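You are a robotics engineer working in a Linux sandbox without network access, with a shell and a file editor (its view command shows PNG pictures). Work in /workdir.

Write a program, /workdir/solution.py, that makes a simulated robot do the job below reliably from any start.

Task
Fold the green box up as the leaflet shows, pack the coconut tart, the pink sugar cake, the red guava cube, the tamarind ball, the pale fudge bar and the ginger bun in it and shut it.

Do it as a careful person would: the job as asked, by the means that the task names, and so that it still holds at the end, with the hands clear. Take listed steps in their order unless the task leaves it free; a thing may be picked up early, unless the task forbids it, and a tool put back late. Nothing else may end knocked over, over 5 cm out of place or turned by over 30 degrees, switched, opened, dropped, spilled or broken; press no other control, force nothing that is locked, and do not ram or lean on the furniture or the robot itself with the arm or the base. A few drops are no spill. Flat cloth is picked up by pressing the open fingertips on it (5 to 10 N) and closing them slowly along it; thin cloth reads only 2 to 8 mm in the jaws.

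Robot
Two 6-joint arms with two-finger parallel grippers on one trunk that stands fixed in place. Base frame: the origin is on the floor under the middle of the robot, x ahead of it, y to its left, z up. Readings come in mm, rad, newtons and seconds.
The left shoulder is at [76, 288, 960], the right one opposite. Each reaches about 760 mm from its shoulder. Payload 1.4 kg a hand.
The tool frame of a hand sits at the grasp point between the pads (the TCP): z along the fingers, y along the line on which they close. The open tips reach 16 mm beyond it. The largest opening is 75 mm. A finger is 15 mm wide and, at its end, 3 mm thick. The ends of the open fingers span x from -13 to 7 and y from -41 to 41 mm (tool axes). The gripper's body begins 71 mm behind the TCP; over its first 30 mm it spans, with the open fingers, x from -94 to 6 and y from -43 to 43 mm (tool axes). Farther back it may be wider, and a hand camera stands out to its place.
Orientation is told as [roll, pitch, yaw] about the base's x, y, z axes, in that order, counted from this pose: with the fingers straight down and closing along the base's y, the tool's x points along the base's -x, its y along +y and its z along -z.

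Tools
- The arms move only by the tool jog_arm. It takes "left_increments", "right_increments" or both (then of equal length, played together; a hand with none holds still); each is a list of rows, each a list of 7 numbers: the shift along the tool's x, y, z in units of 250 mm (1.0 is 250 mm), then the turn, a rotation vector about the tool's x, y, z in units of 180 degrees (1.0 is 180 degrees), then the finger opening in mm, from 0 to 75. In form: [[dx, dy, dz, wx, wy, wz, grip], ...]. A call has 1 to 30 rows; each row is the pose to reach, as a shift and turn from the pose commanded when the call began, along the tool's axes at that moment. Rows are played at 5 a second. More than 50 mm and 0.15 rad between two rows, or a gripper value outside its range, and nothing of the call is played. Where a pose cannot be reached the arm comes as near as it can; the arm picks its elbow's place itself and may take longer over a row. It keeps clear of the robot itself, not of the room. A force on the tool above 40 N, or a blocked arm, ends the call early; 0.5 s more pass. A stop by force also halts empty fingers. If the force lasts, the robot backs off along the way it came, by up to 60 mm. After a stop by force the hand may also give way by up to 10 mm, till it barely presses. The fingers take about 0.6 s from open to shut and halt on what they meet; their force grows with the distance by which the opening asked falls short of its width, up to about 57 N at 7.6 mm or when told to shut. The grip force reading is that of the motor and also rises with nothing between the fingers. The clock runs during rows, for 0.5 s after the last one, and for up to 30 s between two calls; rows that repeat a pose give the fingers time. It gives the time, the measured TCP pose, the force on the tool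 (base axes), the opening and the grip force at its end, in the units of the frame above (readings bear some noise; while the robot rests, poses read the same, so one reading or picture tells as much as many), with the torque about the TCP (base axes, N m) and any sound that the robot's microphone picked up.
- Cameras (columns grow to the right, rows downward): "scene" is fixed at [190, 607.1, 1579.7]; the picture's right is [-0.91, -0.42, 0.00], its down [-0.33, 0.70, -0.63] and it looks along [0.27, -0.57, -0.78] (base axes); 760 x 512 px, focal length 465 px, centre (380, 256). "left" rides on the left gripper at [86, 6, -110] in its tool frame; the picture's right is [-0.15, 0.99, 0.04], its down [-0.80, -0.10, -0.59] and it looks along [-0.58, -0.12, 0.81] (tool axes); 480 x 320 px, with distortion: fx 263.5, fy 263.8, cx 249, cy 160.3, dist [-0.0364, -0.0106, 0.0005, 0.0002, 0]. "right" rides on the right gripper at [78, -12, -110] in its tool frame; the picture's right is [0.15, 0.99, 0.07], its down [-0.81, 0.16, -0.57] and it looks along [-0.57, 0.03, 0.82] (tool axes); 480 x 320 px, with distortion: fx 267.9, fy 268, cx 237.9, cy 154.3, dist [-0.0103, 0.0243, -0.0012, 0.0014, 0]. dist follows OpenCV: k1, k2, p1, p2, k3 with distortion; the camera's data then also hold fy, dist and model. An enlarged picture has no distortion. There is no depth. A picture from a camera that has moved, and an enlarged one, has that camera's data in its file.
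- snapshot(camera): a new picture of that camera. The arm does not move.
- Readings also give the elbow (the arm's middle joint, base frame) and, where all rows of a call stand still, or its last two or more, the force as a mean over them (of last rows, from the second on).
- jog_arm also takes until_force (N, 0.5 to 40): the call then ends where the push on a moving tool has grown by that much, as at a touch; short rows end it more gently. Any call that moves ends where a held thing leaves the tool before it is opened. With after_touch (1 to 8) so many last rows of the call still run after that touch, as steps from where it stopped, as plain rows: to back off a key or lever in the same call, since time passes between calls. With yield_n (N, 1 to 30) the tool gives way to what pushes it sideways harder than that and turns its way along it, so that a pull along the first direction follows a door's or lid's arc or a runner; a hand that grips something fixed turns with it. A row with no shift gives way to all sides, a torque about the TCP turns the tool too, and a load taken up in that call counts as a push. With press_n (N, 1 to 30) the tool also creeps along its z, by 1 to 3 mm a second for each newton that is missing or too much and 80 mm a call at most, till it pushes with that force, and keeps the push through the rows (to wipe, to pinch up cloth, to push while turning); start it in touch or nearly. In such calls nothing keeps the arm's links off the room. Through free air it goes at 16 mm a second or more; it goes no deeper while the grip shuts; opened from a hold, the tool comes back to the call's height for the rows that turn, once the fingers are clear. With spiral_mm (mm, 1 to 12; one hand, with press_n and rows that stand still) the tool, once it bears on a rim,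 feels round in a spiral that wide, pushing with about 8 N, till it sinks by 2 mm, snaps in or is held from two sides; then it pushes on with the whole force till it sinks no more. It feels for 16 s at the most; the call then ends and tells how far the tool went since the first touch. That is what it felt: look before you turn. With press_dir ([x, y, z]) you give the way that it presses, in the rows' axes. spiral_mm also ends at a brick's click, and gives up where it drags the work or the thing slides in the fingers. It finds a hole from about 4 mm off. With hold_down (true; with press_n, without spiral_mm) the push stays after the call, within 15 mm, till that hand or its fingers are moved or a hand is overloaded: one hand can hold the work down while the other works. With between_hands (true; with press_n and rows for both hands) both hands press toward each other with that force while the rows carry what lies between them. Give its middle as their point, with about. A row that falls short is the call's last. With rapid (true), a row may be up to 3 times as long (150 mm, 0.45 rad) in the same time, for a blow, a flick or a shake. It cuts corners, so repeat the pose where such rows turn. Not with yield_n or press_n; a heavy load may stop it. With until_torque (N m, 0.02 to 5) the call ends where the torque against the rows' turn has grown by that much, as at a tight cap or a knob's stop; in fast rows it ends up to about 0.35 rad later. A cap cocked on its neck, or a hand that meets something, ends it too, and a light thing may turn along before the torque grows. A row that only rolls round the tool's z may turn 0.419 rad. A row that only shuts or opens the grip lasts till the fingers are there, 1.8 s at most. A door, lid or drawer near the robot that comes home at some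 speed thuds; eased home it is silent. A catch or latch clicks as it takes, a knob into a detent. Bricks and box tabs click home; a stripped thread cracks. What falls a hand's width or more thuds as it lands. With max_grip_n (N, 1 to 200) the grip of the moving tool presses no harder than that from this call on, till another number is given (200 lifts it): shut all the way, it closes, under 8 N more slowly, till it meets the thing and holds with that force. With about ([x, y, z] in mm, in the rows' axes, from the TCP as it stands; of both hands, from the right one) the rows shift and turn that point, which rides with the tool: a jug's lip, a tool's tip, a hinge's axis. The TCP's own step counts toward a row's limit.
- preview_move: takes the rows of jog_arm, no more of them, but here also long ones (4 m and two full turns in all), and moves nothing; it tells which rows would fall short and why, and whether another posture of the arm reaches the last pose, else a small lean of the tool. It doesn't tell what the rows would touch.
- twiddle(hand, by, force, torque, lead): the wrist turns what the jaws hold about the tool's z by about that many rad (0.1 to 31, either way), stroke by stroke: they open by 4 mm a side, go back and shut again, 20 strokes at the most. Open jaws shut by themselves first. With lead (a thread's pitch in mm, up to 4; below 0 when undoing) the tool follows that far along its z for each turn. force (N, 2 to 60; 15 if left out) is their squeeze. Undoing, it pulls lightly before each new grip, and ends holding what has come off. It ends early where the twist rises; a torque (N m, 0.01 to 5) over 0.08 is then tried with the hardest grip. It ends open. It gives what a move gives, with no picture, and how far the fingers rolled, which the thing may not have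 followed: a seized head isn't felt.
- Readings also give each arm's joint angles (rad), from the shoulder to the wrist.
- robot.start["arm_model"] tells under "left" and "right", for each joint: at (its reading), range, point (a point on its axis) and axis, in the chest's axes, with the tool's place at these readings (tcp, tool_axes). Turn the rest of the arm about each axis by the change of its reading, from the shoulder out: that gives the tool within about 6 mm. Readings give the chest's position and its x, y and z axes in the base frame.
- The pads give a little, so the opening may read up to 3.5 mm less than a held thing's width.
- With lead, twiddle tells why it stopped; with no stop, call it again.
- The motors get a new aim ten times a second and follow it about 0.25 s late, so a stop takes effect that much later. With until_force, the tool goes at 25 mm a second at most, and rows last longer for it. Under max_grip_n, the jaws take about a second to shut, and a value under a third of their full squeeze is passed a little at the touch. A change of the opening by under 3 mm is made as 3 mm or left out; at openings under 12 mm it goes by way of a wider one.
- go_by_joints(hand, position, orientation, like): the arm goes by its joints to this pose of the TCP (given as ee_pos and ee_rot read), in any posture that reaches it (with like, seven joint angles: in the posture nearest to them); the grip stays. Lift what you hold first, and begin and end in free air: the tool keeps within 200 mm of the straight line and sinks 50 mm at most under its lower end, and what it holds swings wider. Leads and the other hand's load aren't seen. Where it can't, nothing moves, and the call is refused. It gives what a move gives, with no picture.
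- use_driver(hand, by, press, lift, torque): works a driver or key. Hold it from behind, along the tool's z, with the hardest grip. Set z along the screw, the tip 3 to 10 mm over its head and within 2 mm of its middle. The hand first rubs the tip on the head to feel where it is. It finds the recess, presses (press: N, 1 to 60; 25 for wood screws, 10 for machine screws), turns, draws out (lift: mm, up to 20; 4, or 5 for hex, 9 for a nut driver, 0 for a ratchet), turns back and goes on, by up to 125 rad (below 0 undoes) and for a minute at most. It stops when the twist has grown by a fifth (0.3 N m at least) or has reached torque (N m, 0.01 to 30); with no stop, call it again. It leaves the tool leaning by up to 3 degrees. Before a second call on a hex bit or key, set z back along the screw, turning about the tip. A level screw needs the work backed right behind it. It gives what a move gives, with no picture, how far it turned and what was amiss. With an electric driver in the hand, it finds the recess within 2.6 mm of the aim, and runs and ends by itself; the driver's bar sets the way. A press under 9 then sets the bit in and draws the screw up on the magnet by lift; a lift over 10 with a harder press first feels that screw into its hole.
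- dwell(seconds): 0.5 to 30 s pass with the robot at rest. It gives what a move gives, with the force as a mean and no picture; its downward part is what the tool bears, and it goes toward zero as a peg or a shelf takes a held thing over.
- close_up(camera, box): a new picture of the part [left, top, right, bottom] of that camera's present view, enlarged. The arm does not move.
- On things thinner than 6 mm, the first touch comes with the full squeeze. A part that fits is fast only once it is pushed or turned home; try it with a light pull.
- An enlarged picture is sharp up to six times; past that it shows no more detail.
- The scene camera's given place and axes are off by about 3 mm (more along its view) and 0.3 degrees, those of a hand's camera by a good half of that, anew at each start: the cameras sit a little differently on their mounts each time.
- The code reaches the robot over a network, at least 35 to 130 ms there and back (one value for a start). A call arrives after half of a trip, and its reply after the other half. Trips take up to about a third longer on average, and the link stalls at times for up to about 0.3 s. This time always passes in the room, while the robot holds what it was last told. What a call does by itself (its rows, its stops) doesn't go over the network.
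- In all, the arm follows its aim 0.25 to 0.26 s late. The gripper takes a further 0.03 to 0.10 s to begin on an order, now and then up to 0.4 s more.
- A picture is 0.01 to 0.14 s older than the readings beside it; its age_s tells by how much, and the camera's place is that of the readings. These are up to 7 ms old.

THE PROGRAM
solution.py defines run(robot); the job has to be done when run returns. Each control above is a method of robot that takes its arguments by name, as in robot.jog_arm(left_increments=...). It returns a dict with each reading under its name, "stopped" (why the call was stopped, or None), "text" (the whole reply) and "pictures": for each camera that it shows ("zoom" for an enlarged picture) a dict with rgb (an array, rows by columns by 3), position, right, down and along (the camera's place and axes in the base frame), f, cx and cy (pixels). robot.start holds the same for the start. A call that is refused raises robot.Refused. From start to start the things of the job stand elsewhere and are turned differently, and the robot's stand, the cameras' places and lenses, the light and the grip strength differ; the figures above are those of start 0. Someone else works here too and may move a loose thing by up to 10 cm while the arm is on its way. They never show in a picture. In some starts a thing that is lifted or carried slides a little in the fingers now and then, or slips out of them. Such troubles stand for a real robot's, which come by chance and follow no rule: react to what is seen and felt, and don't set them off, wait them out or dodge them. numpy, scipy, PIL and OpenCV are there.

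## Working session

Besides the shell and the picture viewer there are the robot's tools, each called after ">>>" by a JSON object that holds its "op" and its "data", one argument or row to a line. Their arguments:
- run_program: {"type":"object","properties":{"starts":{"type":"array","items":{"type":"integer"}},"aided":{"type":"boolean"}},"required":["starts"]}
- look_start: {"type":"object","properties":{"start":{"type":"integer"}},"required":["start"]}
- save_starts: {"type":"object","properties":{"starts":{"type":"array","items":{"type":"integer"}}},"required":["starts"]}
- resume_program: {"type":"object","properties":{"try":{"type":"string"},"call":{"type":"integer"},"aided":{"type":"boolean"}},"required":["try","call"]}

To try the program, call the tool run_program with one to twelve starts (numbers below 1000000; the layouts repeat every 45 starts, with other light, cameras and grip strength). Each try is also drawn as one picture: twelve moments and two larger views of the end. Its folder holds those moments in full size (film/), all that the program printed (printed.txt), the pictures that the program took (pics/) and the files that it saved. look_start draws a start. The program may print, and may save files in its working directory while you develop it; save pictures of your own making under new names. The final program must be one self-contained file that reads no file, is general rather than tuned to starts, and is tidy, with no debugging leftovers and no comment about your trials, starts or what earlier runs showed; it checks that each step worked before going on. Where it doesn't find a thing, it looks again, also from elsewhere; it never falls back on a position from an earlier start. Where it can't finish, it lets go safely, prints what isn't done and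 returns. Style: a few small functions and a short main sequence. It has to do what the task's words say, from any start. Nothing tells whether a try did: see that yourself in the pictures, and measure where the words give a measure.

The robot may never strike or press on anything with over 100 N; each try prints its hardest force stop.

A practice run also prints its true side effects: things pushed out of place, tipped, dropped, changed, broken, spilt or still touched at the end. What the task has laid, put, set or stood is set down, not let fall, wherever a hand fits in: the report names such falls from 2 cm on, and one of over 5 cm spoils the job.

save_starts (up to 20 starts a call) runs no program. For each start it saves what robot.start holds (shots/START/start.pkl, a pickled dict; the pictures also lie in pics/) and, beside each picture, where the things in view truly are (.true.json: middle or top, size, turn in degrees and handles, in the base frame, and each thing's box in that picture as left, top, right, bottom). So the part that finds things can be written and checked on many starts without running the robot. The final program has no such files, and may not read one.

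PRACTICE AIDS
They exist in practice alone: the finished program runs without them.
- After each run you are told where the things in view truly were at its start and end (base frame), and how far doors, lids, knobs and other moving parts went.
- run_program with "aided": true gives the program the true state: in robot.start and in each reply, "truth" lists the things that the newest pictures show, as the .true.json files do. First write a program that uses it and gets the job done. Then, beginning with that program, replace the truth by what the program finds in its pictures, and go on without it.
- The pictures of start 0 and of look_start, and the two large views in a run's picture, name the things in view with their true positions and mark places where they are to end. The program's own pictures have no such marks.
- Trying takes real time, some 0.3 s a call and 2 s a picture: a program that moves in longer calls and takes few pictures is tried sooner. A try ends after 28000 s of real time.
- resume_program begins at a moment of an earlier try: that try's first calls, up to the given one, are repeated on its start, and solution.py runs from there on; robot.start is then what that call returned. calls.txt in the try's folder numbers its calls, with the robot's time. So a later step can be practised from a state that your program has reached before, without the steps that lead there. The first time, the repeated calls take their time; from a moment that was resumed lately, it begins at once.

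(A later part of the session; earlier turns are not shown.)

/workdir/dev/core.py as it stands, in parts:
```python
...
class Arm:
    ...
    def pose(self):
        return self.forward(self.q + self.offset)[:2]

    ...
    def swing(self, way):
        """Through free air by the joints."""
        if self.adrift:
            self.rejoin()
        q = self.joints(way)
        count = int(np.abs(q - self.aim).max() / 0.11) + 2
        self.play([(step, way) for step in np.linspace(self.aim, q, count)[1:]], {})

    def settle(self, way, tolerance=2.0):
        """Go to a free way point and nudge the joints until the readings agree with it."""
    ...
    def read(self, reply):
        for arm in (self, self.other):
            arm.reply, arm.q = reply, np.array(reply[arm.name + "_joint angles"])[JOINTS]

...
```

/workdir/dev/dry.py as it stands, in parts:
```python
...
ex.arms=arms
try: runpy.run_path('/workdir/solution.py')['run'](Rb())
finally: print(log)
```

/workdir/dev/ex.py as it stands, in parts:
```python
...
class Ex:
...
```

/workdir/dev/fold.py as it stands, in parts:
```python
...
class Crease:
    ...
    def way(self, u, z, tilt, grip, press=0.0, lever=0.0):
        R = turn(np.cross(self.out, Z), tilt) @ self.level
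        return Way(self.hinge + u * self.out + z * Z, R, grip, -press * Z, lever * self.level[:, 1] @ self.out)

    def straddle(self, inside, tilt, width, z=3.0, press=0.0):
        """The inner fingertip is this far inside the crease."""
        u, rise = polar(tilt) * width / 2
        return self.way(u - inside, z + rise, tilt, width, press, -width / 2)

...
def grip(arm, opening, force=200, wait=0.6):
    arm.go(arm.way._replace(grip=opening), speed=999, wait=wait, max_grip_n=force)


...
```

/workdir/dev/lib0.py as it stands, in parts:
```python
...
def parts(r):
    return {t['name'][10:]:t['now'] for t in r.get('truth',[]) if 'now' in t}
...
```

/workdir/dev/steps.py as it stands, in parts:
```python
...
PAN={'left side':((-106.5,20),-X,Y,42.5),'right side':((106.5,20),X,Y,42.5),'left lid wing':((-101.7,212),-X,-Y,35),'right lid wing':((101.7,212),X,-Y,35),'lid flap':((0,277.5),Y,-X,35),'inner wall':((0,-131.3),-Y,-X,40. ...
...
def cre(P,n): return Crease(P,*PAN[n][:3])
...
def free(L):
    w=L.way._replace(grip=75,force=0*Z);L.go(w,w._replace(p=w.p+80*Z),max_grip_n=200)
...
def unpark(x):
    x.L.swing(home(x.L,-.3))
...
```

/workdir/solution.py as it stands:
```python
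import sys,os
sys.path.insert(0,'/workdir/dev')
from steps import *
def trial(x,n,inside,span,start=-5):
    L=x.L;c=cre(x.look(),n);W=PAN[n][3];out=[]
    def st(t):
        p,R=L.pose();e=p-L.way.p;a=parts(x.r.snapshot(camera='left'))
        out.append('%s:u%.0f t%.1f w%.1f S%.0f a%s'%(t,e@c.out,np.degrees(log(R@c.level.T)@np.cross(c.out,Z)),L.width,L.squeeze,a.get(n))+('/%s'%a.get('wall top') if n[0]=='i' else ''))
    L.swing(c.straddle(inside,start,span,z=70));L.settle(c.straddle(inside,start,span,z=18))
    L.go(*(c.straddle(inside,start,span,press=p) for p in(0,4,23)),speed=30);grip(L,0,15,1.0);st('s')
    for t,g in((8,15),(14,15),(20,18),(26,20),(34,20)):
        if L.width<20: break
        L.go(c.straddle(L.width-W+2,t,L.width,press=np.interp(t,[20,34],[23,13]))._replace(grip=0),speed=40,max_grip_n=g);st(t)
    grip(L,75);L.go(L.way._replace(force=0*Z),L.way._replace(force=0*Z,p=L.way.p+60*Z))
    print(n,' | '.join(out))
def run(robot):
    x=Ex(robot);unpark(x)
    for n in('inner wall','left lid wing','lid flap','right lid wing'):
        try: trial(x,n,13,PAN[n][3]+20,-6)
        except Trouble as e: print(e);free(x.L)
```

>>> {"op": "resume_program", "data": {
  "try": "046_start0",
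  "call": 362,
  "aided": true
}}

```text
start 0: the program ran to its end; ended at 648 s after 53 calls; force stops 0; side effects: none; picture: runs/050_start0/film.png
truly, at the start (base frame, mm): green box middle [428.0, 93.0, 738.0], turned 19.0 degrees; coconut tart middle [664.0, -187.0, 751.0], turned -24.0 degrees; green box inside top [427.0, 95.0, 739.0], turned 19.0 degrees; pink sugar cake middle [620.0, -255.0, 752.0], turned -53.0 degrees; red guava cube middle [514.0, -202.0, 752.0], turned 165.0 degrees; tamarind ball middle [566.0, -325.0, 753.0], turned 88.0 degrees; pale fudge bar middle [590.0, -146.0, 750.0], turned -166.0 degrees; ginger bun middle [499.0, -278.0, 752.0], turned 173.0 degrees; green box left side middle [307.0, 51.0, 738.0], turned to 0.0 degrees (shut 90.0, open 0.0); green box left back ear middle [273.0, 149.0, 738.0], turned to 0.0 degrees (shut 90.0, open 0.0); green box left front ear middle [341.0, -48.0, 738.0], turned to 0.0 degrees (shut 90.0, open 0.0); green box back wall middle [394.0, 191.0, 738.0], turned to -0.0 degrees (shut 90.0, open 0.0); green box front wall middle [462.0, -4.0, 738.0], turned to -0.0 degrees (shut 90.0, open 0.0); green box wall top middle [470.0, -28.0, 738.0], turned to -0.0 degrees (shut 90.0, open 0.0); green box left lid wing middle [249.0, 248.0, 738.0], turned to 0.0 degrees (shut 90.0, open 0.0); green box inner wall middle [478.0, -51.0, 738.0], turned to 0.0 degrees (shut 90.0, open 0.0)
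truly, at the end (base frame, mm): green box middle [384.0, 277.0, 738.0], turned -1.0 degrees; coconut tart middle [664.0, -187.0, 751.0], turned -24.0 degrees; green box inside top [384.0, 279.0, 739.0], turned -1.0 degrees; pink sugar cake middle [620.0, -255.0, 752.0], turned -53.0 degrees; red guava cube middle [514.0, -202.0, 752.0], turned 165.0 degrees; tamarind ball middle [566.0, -325.0, 753.0], turned 88.0 degrees; pale fudge bar middle [590.0, -146.0, 750.0], turned -166.0 degrees; ginger bun middle [499.0, -278.0, 752.0], turned 173.0 degrees; green box lid flap middle [388.0, 572.0, 738.0], turned to 0.1 degrees (shut 90.0, open 0.0); green box lid middle [387.0, 478.0, 738.0], turned to 0.0 degrees (shut 90.0, open 0.0); green box right lid wing middle [505.0, 479.0, 738.0], turned to 0.3 degrees (shut 90.0, open 0.0); green box left lid wing middle [269.0, 483.0, 738.0], turned to 0.1 degrees (shut 90.0, open 0.0); green box inner wall middle [382.0, 124.0, 738.0], turned to -0.0 degrees (shut 90.0, open 0.0); green box back wall middle [385.0, 380.0, 738.0], turned to -0.0 degrees (shut 90.0, open 0.0); green box wall top middle [382.0, 149.0, 738.0], turned to 0.1 degrees (shut 90.0, open 0.0); green box right back ear middle [469.0, 354.0, 761.0], turned to 88.7 degrees (shut 90.0, open 0.0)
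truly, parts that move: green box left side turns from 90 (shut) to 0 (open) degrees: 0 at the start, 0 to 81.1 on the way, 81 at the end; green box left back ear turns from 90 (shut) to 0 (open) degrees: 0 at the start, 0 to 88.4 on the way, 88.2 at the end; green box left front ear turns from 90 (shut) to 0 (open) degrees: 0 at the start, 0 to 88.5 on the way, 88.4 at the end; green box back wall turns from 90 (shut) to 0 (open) degrees: -0 at the start, -0.1 to -0 on the way, -0 at the end; green box front wall turns from 90 (shut) to 0 (open) degrees: -0 at the start, -0.1 to -0 on the way, -0 at the end; green box wall top turns from 90 (shut) to 0 (open) degrees: -0 at the start, -0 to 13 on the way, 0.1 at the end; green box left lid wing turns from 90 (shut) to 0 (open) degrees: 0 at the start, 0 to 14.8 on the way, 0.1 at the end; green box inner wall turns from 90 (shut) to 0 (open) degrees: 0 at the start, -0.2 to 12.5 on the way, -0 at the end
STATE OFF 1.5
inner wall s:u4 t-2.6 w51.9 S9 a-0.2/0.3 | 8:u5 t8.5 w51.3 S13 a6.7/7.3 | 14:u4 t14.1 w50.8 S10 a10.1/10.8 | 20:u6 t19.8 w45.1 S9 a12.5/12.9 | 26:u-2 t24.6 w25.7 S0 a-0.1/0.2 | 34:u-16 t30.3 w0.0 S12 a-0.0/0.1
left lid wing s:u13 t-1.9 w40.0 S13 a0.4 | 8:u9 t9.8 w39.6 S10 a14.8 | 14:u2 t15.4 w21.1 S0 a0.1 | 20:u-12 t18.1 w0.0 S2 a0.1
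lid flap s:u5 t-3.0 w44.0 S12 a0.1 | 8:u4 t8.1 w43.1 S14 a13.8 | 14:u-7 t12.8 w20.9 S0 a0.1 | 20:u-26 t14.4 w0.0 S0 a0.1
the left hand cannot reach [504. 487. 803.]
```

```bash
cd /workdir; python3 - <<'E'
s=open('solution.py').read()
s=s.replace("grip(L,0,15,1.0)","grip(L,0,7,1.4)").replace("((8,15),(14,15),(20,18),(26,20),(34,20))","((8,7),(14,7),(20,7),(28,7),(38,7))").replace("trial(x,n,13,PAN[n][3]+20,-6)","trial(x,n,68-PAN[n][3],75,-4.5)").replace("np.interp(t,[20,34],[23,13])","20").replace("(0,4,23)","(0,4,20)")
open('solution.py','w').write(s)
E
```

```text
(no output)
```

>>> {"op": "resume_program", "data": {
  "try": "046_start0",
  "call": 362,
  "aided": true
}}

```text
start 0: the program ran to its end; ended at 673 s after 66 calls; force stops 0; side effects: none; picture: runs/051_start0/film.png
truly, at the start (base frame, mm): green box middle [428.0, 93.0, 738.0], turned 19.0 degrees; coconut tart middle [664.0, -187.0, 751.0], turned -24.0 degrees; green box inside top [427.0, 95.0, 739.0], turned 19.0 degrees; pink sugar cake middle [620.0, -255.0, 752.0], turned -53.0 degrees; red guava cube middle [514.0, -202.0, 752.0], turned 165.0 degrees; tamarind ball middle [566.0, -325.0, 753.0], turned 88.0 degrees; pale fudge bar middle [590.0, -146.0, 750.0], turned -166.0 degrees; ginger bun middle [499.0, -278.0, 752.0], turned 173.0 degrees; green box left side middle [307.0, 51.0, 738.0], turned to 0.0 degrees (shut 90.0, open 0.0); green box left back ear middle [273.0, 149.0, 738.0], turned to 0.0 degrees (shut 90.0, open 0.0); green box left front ear middle [341.0, -48.0, 738.0], turned to 0.0 degrees (shut 90.0, open 0.0); green box back wall middle [394.0, 191.0, 738.0], turned to -0.0 degrees (shut 90.0, open 0.0); green box front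 wall middle [462.0, -4.0, 738.0], turned to -0.0 degrees (shut 90.0, open 0.0); green box wall top middle [470.0, -28.0, 738.0], turned to -0.0 degrees (shut 90.0, open 0.0); green box left lid wing middle [249.0, 248.0, 738.0], turned to 0.0 degrees (shut 90.0, open 0.0); green box inner wall middle [478.0, -51.0, 738.0], turned to 0.0 degrees (shut 90.0, open 0.0)
truly, at the end (base frame, mm): green box middle [386.0, 284.0, 738.0], turned -1.0 degrees; coconut tart middle [664.0, -187.0, 751.0], turned -24.0 degrees; green box inside top [386.0, 286.0, 739.0], turned -1.0 degrees; pink sugar cake middle [620.0, -255.0, 752.0], turned -53.0 degrees; red guava cube middle [514.0, -202.0, 752.0], turned 165.0 degrees; tamarind ball middle [566.0, -325.0, 753.0], turned 88.0 degrees; pale fudge bar middle [590.0, -146.0, 750.0], turned -166.0 degrees; ginger bun middle [499.0, -278.0, 752.0], turned 173.0 degrees; green box right lid wing middle [508.0, 486.0, 738.0], turned to 0.1 degrees (shut 90.0, open 0.0); green box lid middle [390.0, 486.0, 738.0], turned to 0.1 degrees (shut 90.0, open 0.0); green box right back ear middle [472.0, 361.0, 761.0], turned to 88.6 degrees (shut 90.0, open 0.0); green box lid flap middle [392.0, 579.0, 738.0], turned to 0.5 degrees (shut 90.0, open 0.0); green box back wall middle [388.0, 388.0, 738.0], turned to -0.1 degrees (shut 90.0, open 0.0); green box right side middle [494.0, 282.0, 760.0], turned to 84.9 degrees (shut 90.0, open 0.0); green box inner wall middle [383.0, 132.0, 738.0], turned to 0.0 degrees (shut 90.0, open 0.0); green box left back ear middle [302.0, 365.0, 763.0], turned to 88.1 degrees (shut 90.0, open 0.0)
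truly, parts that move: green box left side turns from 90 (shut) to 0 (open) degrees: 0 at the start, 0 to 81.1 on the way, 81 at the end; green box left back ear turns from 90 (shut) to 0 (open) degrees: 0 at the start, 0 to 88.4 on the way, 88.1 at the end; green box left front ear turns from 90 (shut) to 0 (open) degrees: 0 at the start, 0 to 88.5 on the way, 88.4 at the end; green box back wall turns from 90 (shut) to 0 (open) degrees: -0 at the start, -0.1 to -0 on the way, -0.1 at the end; green box front wall turns from 90 (shut) to 0 (open) degrees: -0 at the start, -0 to -0 on the way, 0 at the end; green box wall top turns from 90 (shut) to 0 (open) degrees: -0 at the start, -0 to 8.8 on the way, 0.3 at the end; green box left lid wing turns from 90 (shut) to 0 (open) degrees: 0 at the start, 0 to 0.4 on the way, 0.1 at the end; green box inner wall turns from 90 (shut) to 0 (open) degrees: 0 at the start, -0.1 to 7.7 on the way, 0 at the end
STATE OFF 1.5
inner wall s:u2 t-1.7 w69.7 S5 a-0.1/0.1 | 8:u5 t8.4 w66.4 S6 a7.7/8.8 | 14:u-3 t13.6 w52.1 S0 a0.0/0.1 | 20:u-15 t16.1 w35.2 S0 a0.0/0.1 | 28:u-30 t20.5 w15.2 S0 a0.0/0.1
left lid wing s:u13 t-0.9 w61.6 S4 a0.4 | 8:u1 t8.9 w31.0 S0 a0.1 | 14:u-17 t10.6 w16.1 S0 a0.1
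lid flap s:u3 t-1.7 w69.7 S5 a0.1 | 8:u2 t8.2 w56.1 S0 a0.5 | 14:u-12 t11.3 w39.6 S0 a0.5 | 20:u-26 t14.3 w20.0 S0 a0.5 | 28:u-44 t18.4 w0.0 S19 a0.5
right lid wing s:u3 t-3.1 w58.5 S10 a0.1 | 8:u-4 t7.5 w42.9 S0 a0.1 | 14:u-19 t10.3 w23.3 S0 a0.1 | 20:u-37 t12.7 w0.0 S19 a0.1
```

```bash
cd /workdir; cat > solution.py <<'E'
import sys,os
sys.path.insert(0,'/workdir/dev')
from steps import *
def trial(x,n,P,G,F,start=-6):
    L=x.L;c=cre(x.look(),n);W=PAN[n][3];out=[];inside=69-W
    def st(t):
        p,R=L.pose();e=p-L.way.p;a=parts(x.r.snapshot(camera='left'))
        out.append('%s:u%.0f t%.1f w%.1f S%.0f a%s'%(t,e@c.out,np.degrees(log(R@c.level.T)@np.cross(c.out,Z)),L.width,L.squeeze,a.get(n))+('/%s'%a.get('wall top') if n[0]=='i' else ''))
    L.swing(c.straddle(inside,start,75,z=60));L.settle(c.straddle(inside,start,75,z=18))
    w=c.straddle(inside,start,75,z=7,press=4);L.go(w._replace(force=0*Z),w._replace(lever=-w.lever),c.straddle(inside,-3,75,press=P)._replace(lever=w.lever*.3),speed=30);grip(L,0,G,1.0);st('s')
    for t in(8,14,20,28):
        if L.width<30: break
        L.go(c.straddle(L.width-W+2,t,L.width)._replace(grip=0,force=-P*Z-F*c.out),speed=40);st(t)
    grip(L,75);L.go(L.way._replace(force=0*Z),L.way._replace(force=0*Z,p=L.way.p+60*Z))
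    print(n,' | '.join(out))
def run(robot):
    x=Ex(robot);unpark(x)
    for n in('inner wall','left lid wing','lid flap','right lid wing'):
        try: trial(x,n,24,13,7)
        except Trouble as e: print(e);free(x.L)
E
```

```text
(no output)
```

>>> {"op": "resume_program", "data": {
  "try": "046_start0",
  "call": 362,
  "aided": true
}}

```text
start 0: the program ran to its end; ended at 677 s after 70 calls; force stops 0; side effects: none; picture: runs/052_start0/film.png
truly, at the start (base frame, mm): green box middle [428.0, 93.0, 738.0], turned 19.0 degrees; coconut tart middle [664.0, -187.0, 751.0], turned -24.0 degrees; green box inside top [427.0, 95.0, 739.0], turned 19.0 degrees; pink sugar cake middle [620.0, -255.0, 752.0], turned -53.0 degrees; red guava cube middle [514.0, -202.0, 752.0], turned 165.0 degrees; tamarind ball middle [566.0, -325.0, 753.0], turned 88.0 degrees; pale fudge bar middle [590.0, -146.0, 750.0], turned -166.0 degrees; ginger bun middle [499.0, -278.0, 752.0], turned 173.0 degrees; green box left side middle [307.0, 51.0, 738.0], turned to 0.0 degrees (shut 90.0, open 0.0); green box left back ear middle [273.0, 149.0, 738.0], turned to 0.0 degrees (shut 90.0, open 0.0); green box left front ear middle [341.0, -48.0, 738.0], turned to 0.0 degrees (shut 90.0, open 0.0); green box back wall middle [394.0, 191.0, 738.0], turned to -0.0 degrees (shut 90.0, open 0.0); green box front wall middle [462.0, -4.0, 738.0], turned to -0.0 degrees (shut 90.0, open 0.0); green box wall top middle [470.0, -28.0, 738.0], turned to -0.0 degrees (shut 90.0, open 0.0); green box left lid wing middle [249.0, 248.0, 738.0], turned to 0.0 degrees (shut 90.0, open 0.0); green box inner wall middle [478.0, -51.0, 738.0], turned to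 0.0 degrees (shut 90.0, open 0.0)
truly, at the end (base frame, mm): green box middle [391.0, 284.0, 738.0], turned -2.0 degrees; coconut tart middle [664.0, -187.0, 751.0], turned -24.0 degrees; green box inside top [391.0, 286.0, 739.0], turned -2.0 degrees; pink sugar cake middle [620.0, -255.0, 752.0], turned -53.0 degrees; red guava cube middle [514.0, -202.0, 752.0], turned 165.0 degrees; tamarind ball middle [566.0, -325.0, 753.0], turned 88.0 degrees; pale fudge bar middle [590.0, -146.0, 750.0], turned -166.0 degrees; ginger bun middle [499.0, -278.0, 752.0], turned 173.0 degrees; green box right lid wing middle [517.0, 484.0, 740.0], turned to 7.3 degrees (shut 90.0, open 0.0); green box lid middle [398.0, 485.0, 738.0], turned to 0.0 degrees (shut 90.0, open 0.0); green box right back ear middle [478.0, 360.0, 761.0], turned to 88.7 degrees (shut 90.0, open 0.0); green box lid flap middle [401.0, 577.0, 745.0], turned to 25.5 degrees (shut 90.0, open 0.0); green box back wall middle [395.0, 387.0, 738.0], turned to -0.1 degrees (shut 90.0, open 0.0); green box right side middle [499.0, 280.0, 760.0], turned to 84.9 degrees (shut 90.0, open 0.0); green box left lid wing middle [281.0, 492.0, 745.0], turned to 23.9 degrees (shut 90.0, open 0.0); green box left back ear middle [308.0, 366.0, 763.0], turned to 88.2 degrees (shut 90.0, open 0.0)
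truly, parts that move: green box left side turns from 90 (shut) to 0 (open) degrees: 0 at the start, 0 to 81.1 on the way, 81 at the end; green box left back ear turns from 90 (shut) to 0 (open) degrees: 0 at the start, 0 to 88.4 on the way, 88.2 at the end; green box left front ear turns from 90 (shut) to 0 (open) degrees: 0 at the start, 0 to 88.5 on the way, 88.5 at the end; green box back wall turns from 90 (shut) to 0 (open) degrees: -0 at the start, -0.2 to -0 on the way, -0.1 at the end; green box front wall turns from 90 (shut) to 0 (open) degrees: -0 at the start, -0 to -0 on the way, 0 at the end; green box wall top turns from 90 (shut) to 0 (open) degrees: -0 at the start, -0 to 7.8 on the way, 0.2 at the end; green box left lid wing turns from 90 (shut) to 0 (open) degrees: 0 at the start, 0 to 53.9 on the way, 23.9 at the end; green box inner wall turns from 90 (shut) to 0 (open) degrees: 0 at the start, -0.1 to 7.3 on the way, -0.1 at the end
STATE OFF 1.5
inner wall s:u-1 t-2.1 w70.8 S10 a-0.1/0.1 | 8:u-3 t6.9 w69.5 S11 a7.3/7.8 | 14:u-18 t10.5 w46.0 S0 a-0.1/0.1 | 20:u-39 t10.7 w27.1 S0 a-0.1/0.2
left lid wing s:u6 t-0.8 w68.2 S11 a0.3 | 8:u5 t9.6 w66.4 S10 a22.7 | 14:u2 t15.2 w64.7 S10 a34.7 | 20:u0 t21.1 w60.7 S8 a46.3 | 28:u2 t29.5 w49.5 S5 a53.9
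lid flap s:u0 t-2.0 w69.5 S10 a0.2 | 8:u-1 t7.4 w68.0 S10 a20.6 | 14:u-3 t13.1 w66.2 S10 a32.2 | 20:u-4 t18.7 w62.7 S10 a43.3 | 28:u-6 t26.2 w57.2 S9 a56.8
right lid wing s:u-4 t-3.1 w66.0 S9 a0.2 | 8:u-6 t6.0 w64.7 S11 a19.4 | 14:u-14 t11.8 w48.2 S0 a7.3 | 20:u-32 t14.1 w29.3 S0 a7.3
```

```bash
cd /workdir && ls && ls dev && cat dev/core.py
```

```text
dev
pics
runs
shots
solution.py
start0
states
__pycache__
an1.py
an2.py
cal1.pkl
cal1.py
cal2.py
core.py
dry.py
ex.py
fing.py
fold.py
keep.py
keep2.py
keep3.py
leaf.py
lib0.py
lib1.py
mont.py
reach.py
steps.py
top.py
u.py
from collections import namedtuple

import cv2
import numpy as np
from scipy.ndimage import gaussian_filter1d, map_coordinates
from scipy.optimize import least_squares
from scipy.spatial.transform import Rotation

X, Y, Z = np.eye(3)
DOWN = np.diag([-1.0, 1.0, -1.0])
TIP = np.array([1.0, 0.0, 16.0])
JOINTS = [0, 1, 3, 4, 5, 6]
STIFFNESS = np.array([70, 70, 70, 30, 10, 10]) * 1000.0  # N mm per rad
FLEX = 0.1

# A place for the fingertips, with the opening, and the force that they apply
# at `lever` mm along the closing line.
Way = namedtuple("Way", "p R grip force lever", defaults=(0 * Z, 0.0))


class Trouble(Exception):
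    """A step did not go as planned."""


def turn(axis, degrees):
    return cv2.Rodrigues(np.radians(degrees) * np.asarray(axis, float))[0]


def exp(vector):
    return cv2.Rodrigues(np.asarray(vector, float))[0]


def log(R):
    return Rotation.from_matrix(R).as_rotvec()


def polar(degrees):
    return np.array([np.cos(np.radians(degrees)), np.sin(np.radians(degrees))])


class Arm:
    """One soft arm, with its joint offsets, friction and give made up for."""

    def __init__(self, robot, name):
        self.robot, self.name, self.other = robot, name, None
        model, chest = robot.start["arm_model"][name], np.array(robot.start["chest position"])
        self.zero, self.range, self.points, self.axes = (
            np.array(model[key])[JOINTS] for key in ("at", "range", "point", "axis"))
        self.points += chest
        self.axes /= np.linalg.norm(self.axes, axis=1, keepdims=True)
        self.tool = Rotation.from_matrix(np.transpose(model["tool_axes"])).as_matrix()
        self.tip = model["tcp"] + chest + self.tool @ TIP
        self.q = self.aim = self.command = self.zero
        self.offset = np.zeros(6)
        self.lead = np.array([[-4, -25, -19, -14, -13, -13], [4, 23, 10, 15, 14, 12]]) / 1000
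        self.sense, self.nudge = np.zeros((2, 6))
        self.way = Way(*self.pose(), 75)
        self.reply, self.adrift = robot.start, False

    def forward(self, q):
        """Fingertip place, tool axes and Jacobian at these joint angles."""
        R, shift, axes, points = np.eye(3), np.zeros(3), [], []
        for axis, point, angle in zip(self.axes, self.points, q - self.zero):
            axes.append(R @ axis)
            points.append(R @ point + shift)
            step = exp(axis * angle)
            shift, R = shift + R @ (point - step @ point), R @ step
        p = R @ self.tip + shift
        return p, R @ self.tool, np.vstack([np.cross(axes, p - points).T, np.transpose(axes)])

    def pose(self):
        return self.forward(self.q + self.offset)[:2]

    def solve(self, way, seed=None):
        """Joint readings for a way point, or None where it is out of reach."""
        if seed is None:
            x, y, _ = way.p - 170 * way.R[:, 2] - self.points[0]
            seed = np.array([np.arctan2(y, x) * self.axes[0, 2], 0.7, 1.6, 0.5, 1.57, 0])
        q = seed
        for _ in range(40):
            p, R, J = self.forward(q + self.offset)
            error = np.r_[way.p - p, 200 * log(way.R @ R.T)]
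            if np.abs(error).max() < 0.05:
                return q
            J[3:] *= 200
            step = np.linalg.solve(J.T @ J + 10 * np.eye(6), J.T @ error)
            q = np.clip(q + step * min(1, 0.4 / np.abs(step).max()), *(self.range + [0.03, -0.03]).T)
        return None

    def joints(self, way, seed=None):
        q = self.solve(way, seed)
        if q is None:
            raise Trouble(f"the {self.name} hand cannot reach {np.round(way.p)}")
        return q

    def go(self, *ways, speed=120, wait=0.0, **options):
        """Straight lines through the way points, then `wait` seconds at the last."""
        path, a, q = [], self.way, self.aim
        for b in ways:
            twist = log(b.R @ a.R.T)
            length = max(np.linalg.norm(b.p - a.p), 150 * np.linalg.norm(twist),
                         abs(b.grip - a.grip) / 1.5, 1.5 * np.linalg.norm(b.force - a.force))
            count = max(1, int(np.ceil(5 * length / speed)))
            for t in np.arange(1, count + 1) / count:
                p, _, grip, force, lever = (u + t * (v - u) for u, v in zip(a, b))
                way = Way(p, exp(t * twist) @ a.R, grip, force, lever)
                q = self.joints(way, q)
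                path.append((q, way))
            a = b
        self.play(path + path[-1:] * int(5 * wait), options)

    def swing(self, way):
        """Through free air by the joints."""
        if self.adrift:
            self.rejoin()
        q = self.joints(way)
        count = int(np.abs(q - self.aim).max() / 0.11) + 2
        self.play([(step, way) for step in np.linspace(self.aim, q, count)[1:]], {})

    def settle(self, way, tolerance=2.0):
        """Go to a free way point and nudge the joints until the readings agree with it."""
        before = self.q
        self.go(way, speed=70, wait=0.4)
        for j in np.flatnonzero((self.q - before) * self.sense > 0.01):
            side = int(self.sense[j] > 0)
            self.lead[side, j] += np.clip(self.command[j] - self.q[j] - self.lead[side, j], -0.015, 0.015) / 4
        for _ in range(4):
            if np.linalg.norm(self.pose()[0] - way.p) < tolerance:
                return
            miss = np.where(np.abs(self.aim - self.q) > 0.003, self.aim - self.q, 0)
            self.nudge = np.where(miss * self.sense < 0, 0, self.nudge + np.clip(0.8 * miss, -0.015, 0.015))
            self.sense = np.where(miss, np.sign(miss), self.sense)
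            self.go(way, wait=0.2)

    def play(self, path, options):
        """Turn joint aims into rows that lead by friction and load, and run them."""
        commands, last = [(self.command, self.way.grip)], self.q
        for q, way in path:
            _, R, J = self.forward(q + self.offset)
            give = J.T @ np.r_[way.force, np.cross(way.lever * R[:, 1], way.force)] / STIFFNESS
            motor = q + FLEX * give
            if last is self.q and self.way.force.any():
                last = self.motor
            self.nudge = self.nudge * np.exp(-np.abs(motor - last) / 0.03)
            self.sense, last = np.clip(self.sense + (motor - last) / 0.0012, -1, 1), motor
            lead = self.lead.mean(0) + self.sense * (self.lead[1] - self.lead[0]) / 2
            command = np.clip(motor + give + lead + self.nudge, *(self.range + [0.01, -0.01]).T)
            step = J @ (command - commands[-1][0])
            count = int(max(np.linalg.norm(step[:3]) / 44, np.linalg.norm(step[3:]) / 0.14)) + 1
            commands += [(c, way.grip) for c in np.linspace(commands[-1][0], command, count + 1)[1:]]
        (self.aim, self.way), self.motor = path[-1], last
        for i in range(0, len(commands) - 1, 30):
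            p0, R0, _ = self.forward(commands[i][0])
            rows = []
            for self.command, grip in commands[i + 1:i + 31]:
                p, R, _ = self.forward(self.command)
                shift = R0.T @ (p - R @ TIP - p0) + TIP
                rows.append(np.r_[shift / 250, log(R0.T @ R) / np.pi, np.clip(grip, 0, 75)].tolist())
            reply = self.robot.jog_arm(**{self.name + "_increments": rows}, **options)
            self.read(reply)
            if reply["stopped"] or "out of reach" in reply["text"]:
                self.lose_track()
                raise Trouble(reply["stopped"] or [l for l in reply["text"].split("\n") if "out of reach" in l][0])

    def read(self, reply):
        for arm in (self, self.other):
            arm.reply, arm.q = reply, np.array(reply[arm.name + "_joint angles"])[JOINTS]

    def lose_track(self):
        self.aim = self.command = self.q
        self.way, self.adrift = Way(*self.pose(), self.way.grip), True

    def rejoin(self):
        """Set the robot's own commanded pose anew, after a move that was cut short."""
        p, R, _ = self.forward(self.command)
        self.read(self.robot.go_by_joints(hand=self.name, position=(p - R @ TIP).tolist(),
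                                          orientation=Rotation.from_matrix(R @ DOWN).as_euler("xyz").tolist()))
        self.adrift = False

    @property
    def width(self):
        return self.reply[self.name + "_gripper_width"]

    @property
    def squeeze(self):
        return self.reply[self.name + "_grasp_force"]
```

```bash
cd /workdir && cat dev/fold.py && cat dev/ex.py && cat dev/steps.py && cat solution.py
```

```text
from core import *


class Place(namedtuple("Place", "origin yaw")):
    """Where the box is: the table under the middle of its base, with y toward the lid."""

    @property
    def R(self):
        return turn(Z, self.yaw)

    def at(self, x, y, z=0.0):
        return self.origin + self.R @ [x, y, z]


def upright(camera):
    """Tool axes with the fingers straight down and the hand's camera on this side."""
    return np.column_stack([camera, np.cross(camera, Z), -Z])


class Crease:
    """Hand poses across one crease. Tilt leans the hand the way that the panel folds."""

    def __init__(self, place, hinge, out, camera):
        self.hinge, self.out = place.at(*hinge), place.R @ out
        self.level = upright(place.R @ camera)

    def way(self, u, z, tilt, grip, press=0.0, lever=0.0):
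        R = turn(np.cross(self.out, Z), tilt) @ self.level
        return Way(self.hinge + u * self.out + z * Z, R, grip, -press * Z, lever * self.level[:, 1] @ self.out)

    def straddle(self, inside, tilt, width, z=3.0, press=0.0):
        """The inner fingertip is this far inside the crease."""
        u, rise = polar(tilt) * width / 2
        return self.way(u - inside, z + rise, tilt, width, press, -width / 2)

    def pinch(self, angle, radius, grip=0.0, z=2.0):
        u, rise = radius * polar(angle)
        return self.way(u, z + rise, angle - 90, grip)


def most(arm, way_at, values):
    """The first of the values whose way point is within reach."""
    for value in values:
        if arm.solve(way_at(value)) is not None:
            return value
    raise Trouble("out of reach")


def grip(arm, opening, force=200, wait=0.6):
    arm.go(arm.way._replace(grip=opening), speed=999, wait=wait, max_grip_n=force)


DEBUG = lambda *a, **k: None


def stroke(arm, crease, width, rest, top=50):
    """Pin the card with one fingertip and lift the panel's edge with the other, by friction."""
    def hold(t, span, press=22):
        return crease.straddle(max(span - width, -2), t, span, press=press)
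    start, inside = (-4.5 if rest < 3 else -2), 68 - width
    tilt = most(arm, lambda t: crease.straddle(20, t + 4, 75, z=30), range(top, 5, -3))
    arm.swing(crease.straddle(inside, start, 75, z=70))
    arm.settle(crease.straddle(inside, start, 75, z=18))
    arm.go(*(crease.straddle(inside, start, 75, press=press) for press in (0, 4, 22)), speed=30)
    arm.go(hold(start, 68), hold(start, 62), speed=15)
    DEBUG("shut")
    arm.go(hold(12, width + 1), speed=25)
    DEBUG(12)
    arm.go(hold(20, width - 5, 20), speed=25)
    DEBUG(20)
    arm.go(hold(28, width - 5, 14), hold(tilt, width - 5, 10), speed=40, wait=5)
    DEBUG(tilt)
    grip(arm, 75)
    arm.go(arm.way._replace(force=0 * Z), arm.way._replace(force=0 * Z, p=arm.way.p + 60 * Z))


def catch(arm, crease, width, rest):
    """Take a raised panel by its faces. Gives the radius at which it is held."""
    def outer(u, z, tilt, span):
        return crease.way(*([u, z] - polar(tilt) * span / 2), tilt, span)
    edge, top = width * polar(rest)
    tilt = most(arm, lambda t: outer(edge + 20, 4, t - 3, 50), range(int(np.clip(rest - 60, -25, 0)), 10, 3))
    z = max(4, 3 + top / 2 + 17 * polar(tilt)[1])
    arm.swing(outer(edge + 25, top + 35, tilt, 55))
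    arm.settle(outer(edge + 14, z + 6, tilt, 55))
    DEBUG("pre")
    arm.go(outer(edge + 8, z, tilt, 45), outer(0.65 * edge + 3, z, tilt, 20), speed=40)
    arm.go(outer(0.3 * edge, width / 2, tilt, 0), speed=999, wait=0.6, max_grip_n=200)
    DEBUG("catch")
    if not 1 < arm.width < 5:
        raise Trouble("missed")
    return (arm.pose()[0][2] - crease.hinge[2] - 2) / polar(tilt)[0]
from core import *
import pickle,os,copy
from lib0 import parts,boxpose
np.set_printoptions(linewidth=200,suppress=True,precision=1)
OFF0=[[-5.1,1.1,10.4,-17.4,-2.8,23.7],[16.6,-15.4,41.9,-78.9,-3.9,45.8]]
def _key(r): return '/workdir/states/%s_%s.pkl'%(r['t'],'_'.join(str(v) for v in r['left_ee_pos']+r['right_ee_pos']))
Arm.__getstate__=lambda s:{**s.__dict__,'robot':None,'reply':{k:v for k,v in s.reply.items() if k not in('pictures','truth')}}
_play=Arm.play
EXTRA={}
def play(s,*a):
    try: _play(s,*a)
    finally: pickle.dump(({s.name:s,s.other.name:s.other},EXTRA),open(_key(s.reply),'wb'))
Arm.play=play
def arms(robot):
    if robot.start['t']==0:
        L,R=Arm(robot,'left'),Arm(robot,'right');L.other,R.other=R,L
        for a,o in zip((L,R),OFF0): a.offset=np.array(o)/1000;a.way=Way(*a.pose(),75)
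        return L,R
    v=lambda f:np.array(os.path.basename(f)[:-4].split('_'),float)
    k=v(_key(robot.start));f=min(os.listdir('/workdir/states'),key=lambda f:np.abs(v(f)-k).sum());d=np.abs(v(f)-k).sum()
    if d>1: print('STATE OFF',d.round(1))
    A,e=pickle.load(open('/workdir/states/'+f,'rb'));EXTRA.update(e)
    for a in A.values():
        a.robot=robot
        if not hasattr(a,'nudge'): a.nudge=np.zeros(6);a.lead=np.array([[-4, -25, -19, -14, -13, -13], [4, 23, 10, 15, 14, 12]])/1000
    return A['left'],A['right']
class Ex:
    def __init__(s,robot):
        s.r=robot;s.L,s.R=arms(robot);s.O=np.array([0,0,736.3]);s.loc()
    def loc(s):
        c,y,t=boxpose(s.r.snapshot(camera='scene'));s.O[:2]=c[:2];s.B=turn(Z,y);s.yaw=y
    def W(s,*p): return s.O+s.B@np.array(p,float)
    def st(s,tag,*names,h='left',cam=None):
        a=s.L if h=='left' else s.R;p,R=a.pose();B=s.B;ex=[]
        if names:
            r=s.r.snapshot(camera=cam or h);ex=[[parts(r).get(n) for n in names]]
            try:c,y,t=boxpose(r);ex+=[(B.T@(c-s.O)).round(),y,t]
            except: pass
        print(tag,B.T@(p-s.O),'e',B.T@(p-a.way.p),np.degrees(B.T@log(R@a.way.R.T)),'F',(B.T@a.reply[h+'_force']).round(),a.width,a.squeeze,*ex)
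    def frame(s,sd):
        s.H=s.W(sd*106.5,0,0);s.out=s.B@[sd,0,0];s.R0=s.B@turn(Z,-90)@DOWN
    def T(s,t): return turn(np.cross(s.out,Z),t)@s.R0
    def pt(s,v): return s.H+s.out*v[0]+Z*v[1]
    def I(s,a,t,w,P=0,z=3,k=1,g=None): return Way(s.pt(np.array([-a,z])+polar(t)*w/2),s.T(t),w if g is None else g,-P*Z,-k*w/2*np.sign(s.R0[:,1]@s.out))
    def P(s,al,r,g,P=0,z=0): return Way(s.pt(r*polar(al)+[0,z]),s.T(al-90),g,-P*Z)
from fold import *
def _look(s):
    s.loc()
    if abs((s.yaw+180)%360-180)>90: s.yaw=(s.yaw+360)%360-180;s.B=turn(Z,s.yaw)
    return Place(s.O.copy(),s.yaw)
Ex.look=_look
from ex import *
import fold
PAN={'left side':((-106.5,20),-X,Y,42.5),'right side':((106.5,20),X,Y,42.5),'left lid wing':((-101.7,212),-X,-Y,35),'right lid wing':((101.7,212),X,-Y,35),'lid flap':((0,277.5),Y,-X,35),'inner wall':((0,-131.3),-Y,-X,40.5)}
def ang(x,n):
    for cam in('left','scene','right'):
        a=parts(x.r.snapshot(camera=cam)).get(n)
        if a is not None: return a
def cre(P,n): return Crease(P,*PAN[n][:3])
def raise_(x,n,need):
    fold.DEBUG=lambda t:x.st(t,n)
    for k in range(5):
        rest=ang(x,n) or 0;print('rest',rest)
        if rest>=need: return rest
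        try: stroke(x.L,cre(x.look(),n),PAN[n][3],rest)
        except Trouble as e: print(e);free(x.L)
def over(x,n,rest,to=None,then=None,top=155):
    L=x.L;P=x.look();c=cre(P,n);fold.DEBUG=lambda t:x.st(t,n)
    r=catch(L,c,PAN[n][3],rest);print('r',r)
    L.go(c.pinch(90,r),speed=80)
    if to: c=cre(to,n);L.go(c.pinch(90,r,z=4),speed=80)
    a=most(L,lambda a:c.pinch(a+3,r),range(top,100,-2))
    L.go(*(c.pinch(b,r) for b in np.linspace(90,a,4)),speed=70,wait=10);x.st(a,n)
    b=.59*a
    L.go(*(c.pinch(b,r) for b in np.linspace(a,b,4)),speed=100)
    if then: c=cre(then,n);L.go(c.pinch(b,r,z=4),speed=80)
    L.settle(c.pinch(b,r),4);x.st('back',n)
    grip(L,45);L.go(c.pinch(b,80,45));x.st('off',n)
def free(L):
    w=L.way._replace(grip=75,force=0*Z);L.go(w,w._replace(p=w.p+80*Z),max_grip_n=200)
def lean(direction,t,side):
    """Fingers leaning along `direction` (closing line in the upright plane)."""
    d=np.array([*polar(direction),0]);return turn(np.cross(d,Z),t)@upright(side*np.cross(d,Z))
def park(x,zoom=True):
    L=x.L
    L.go(L.way._replace(p=L.way.p+Z*max(0,x.O[2]+130-L.way.p[2])))
    L.swing(home(L,-.3))
    L.swing(home(L,-1.6))
    if zoom: pic(x)
def unpark(x):
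    x.L.swing(home(x.L,-.3))
def pic(x,at=(0,40),s=150):
    from lib0 import proj
    c=x.r.snapshot(camera='scene')['pictures']['scene'];u,v=proj(c,x.look().at(*at))
    v=min(v,512-s*2/3)
    x.r.close_up(camera='scene',box=[int(u-s),int(v-s*2/3),int(u+s),int(v+s*2/3)])
def ears(x):
    L,R=x.L,x.R;P=x.look();Rr=lean(P.yaw+88,45,-1)
    R.swing(Way(np.array([300,0,950.]),Rr,0))
    for sx,nm in((-1,'left'),(1,'right')):
      H=lambda z,f=0:Way(P.at(-sx*75,-155,z),Rr,0,-f*Z)
      R.swing(H(70));R.settle(H(15),4);R.go(H(3),H(3,10),speed=30)
      for sy,n in((-1,nm+' front ear'),(1,nm+' back ear')):
        def at(a,g,z=29,r=35):
            c,s=polar(a);d=np.array([-sx*s,sy*c,0]);return Way(P.at(*(r*d+[sx*108.5,sy*78,z])),upright(P.R@d*sx),g)
        L.swing(at(0,36,90));L.settle(at(0,36,52),3);L.settle(at(0,36),3);grip(L,0);x.st('pinch',n,nm+' side')
        L.go(*(at(a,0) for a in range(15,151,15)),speed=130,wait=8);x.st('held',n,nm+' side')
        L.go(at(120,0),at(88,0),speed=130);grip(L,30);L.go(at(88,30,90));x.st('off',n,nm+' side')
      R.go(H(3),H(70))
    R.go(Way(P.at(-40,-330,120),Rr,0))
def home(a,j): return Way(*a.forward(np.array([j,0.0,1.75,1.25,1.57,0])+a.offset)[:2],a.way.grip)
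def carry(x,n,rest,to,r=27):
    L=x.L;c=cre(x.look(),n)
    L.swing(c.pinch(rest,100,45));L.settle(c.pinch(rest,55,45),3);L.go(c.pinch(rest,r,45));grip(L,0)
    L.go(c.pinch(rest,r,z=5));c=cre(to,n);L.go(c.pinch(rest,r,z=5),speed=80);L.settle(c.pinch(rest,r),4)
    grip(L,45);L.go(c.pinch(rest,100,45));print(x.look())
import sys,os
sys.path.insert(0,'/workdir/dev')
from steps import *
def trial(x,n,P,G,F,start=-6):
    L=x.L;c=cre(x.look(),n);W=PAN[n][3];out=[];inside=69-W
    def st(t):
        p,R=L.pose();e=p-L.way.p;a=parts(x.r.snapshot(camera='left'))
        out.append('%s:u%.0f t%.1f w%.1f S%.0f a%s'%(t,e@c.out,np.degrees(log(R@c.level.T)@np.cross(c.out,Z)),L.width,L.squeeze,a.get(n))+('/%s'%a.get('wall top') if n[0]=='i' else ''))
    L.swing(c.straddle(inside,start,75,z=60));L.settle(c.straddle(inside,start,75,z=18))
    w=c.straddle(inside,start,75,z=7,press=4);L.go(w._replace(force=0*Z),w._replace(lever=-w.lever),c.straddle(inside,-3,75,press=P)._replace(lever=w.lever*.3),speed=30);grip(L,0,G,1.0);st('s')
    for t in(8,14,20,28):
        if L.width<30: break
        L.go(c.straddle(L.width-W+2,t,L.width)._replace(grip=0,force=-P*Z-F*c.out),speed=40);st(t)
    grip(L,75);L.go(L.way._replace(force=0*Z),L.way._replace(force=0*Z,p=L.way.p+60*Z))
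    print(n,' | '.join(out))
def run(robot):
    x=Ex(robot);unpark(x)
    for n in('inner wall','left lid wing','lid flap','right lid wing'):
        try: trial(x,n,24,13,7)
        except Trouble as e: print(e);free(x.L)
```

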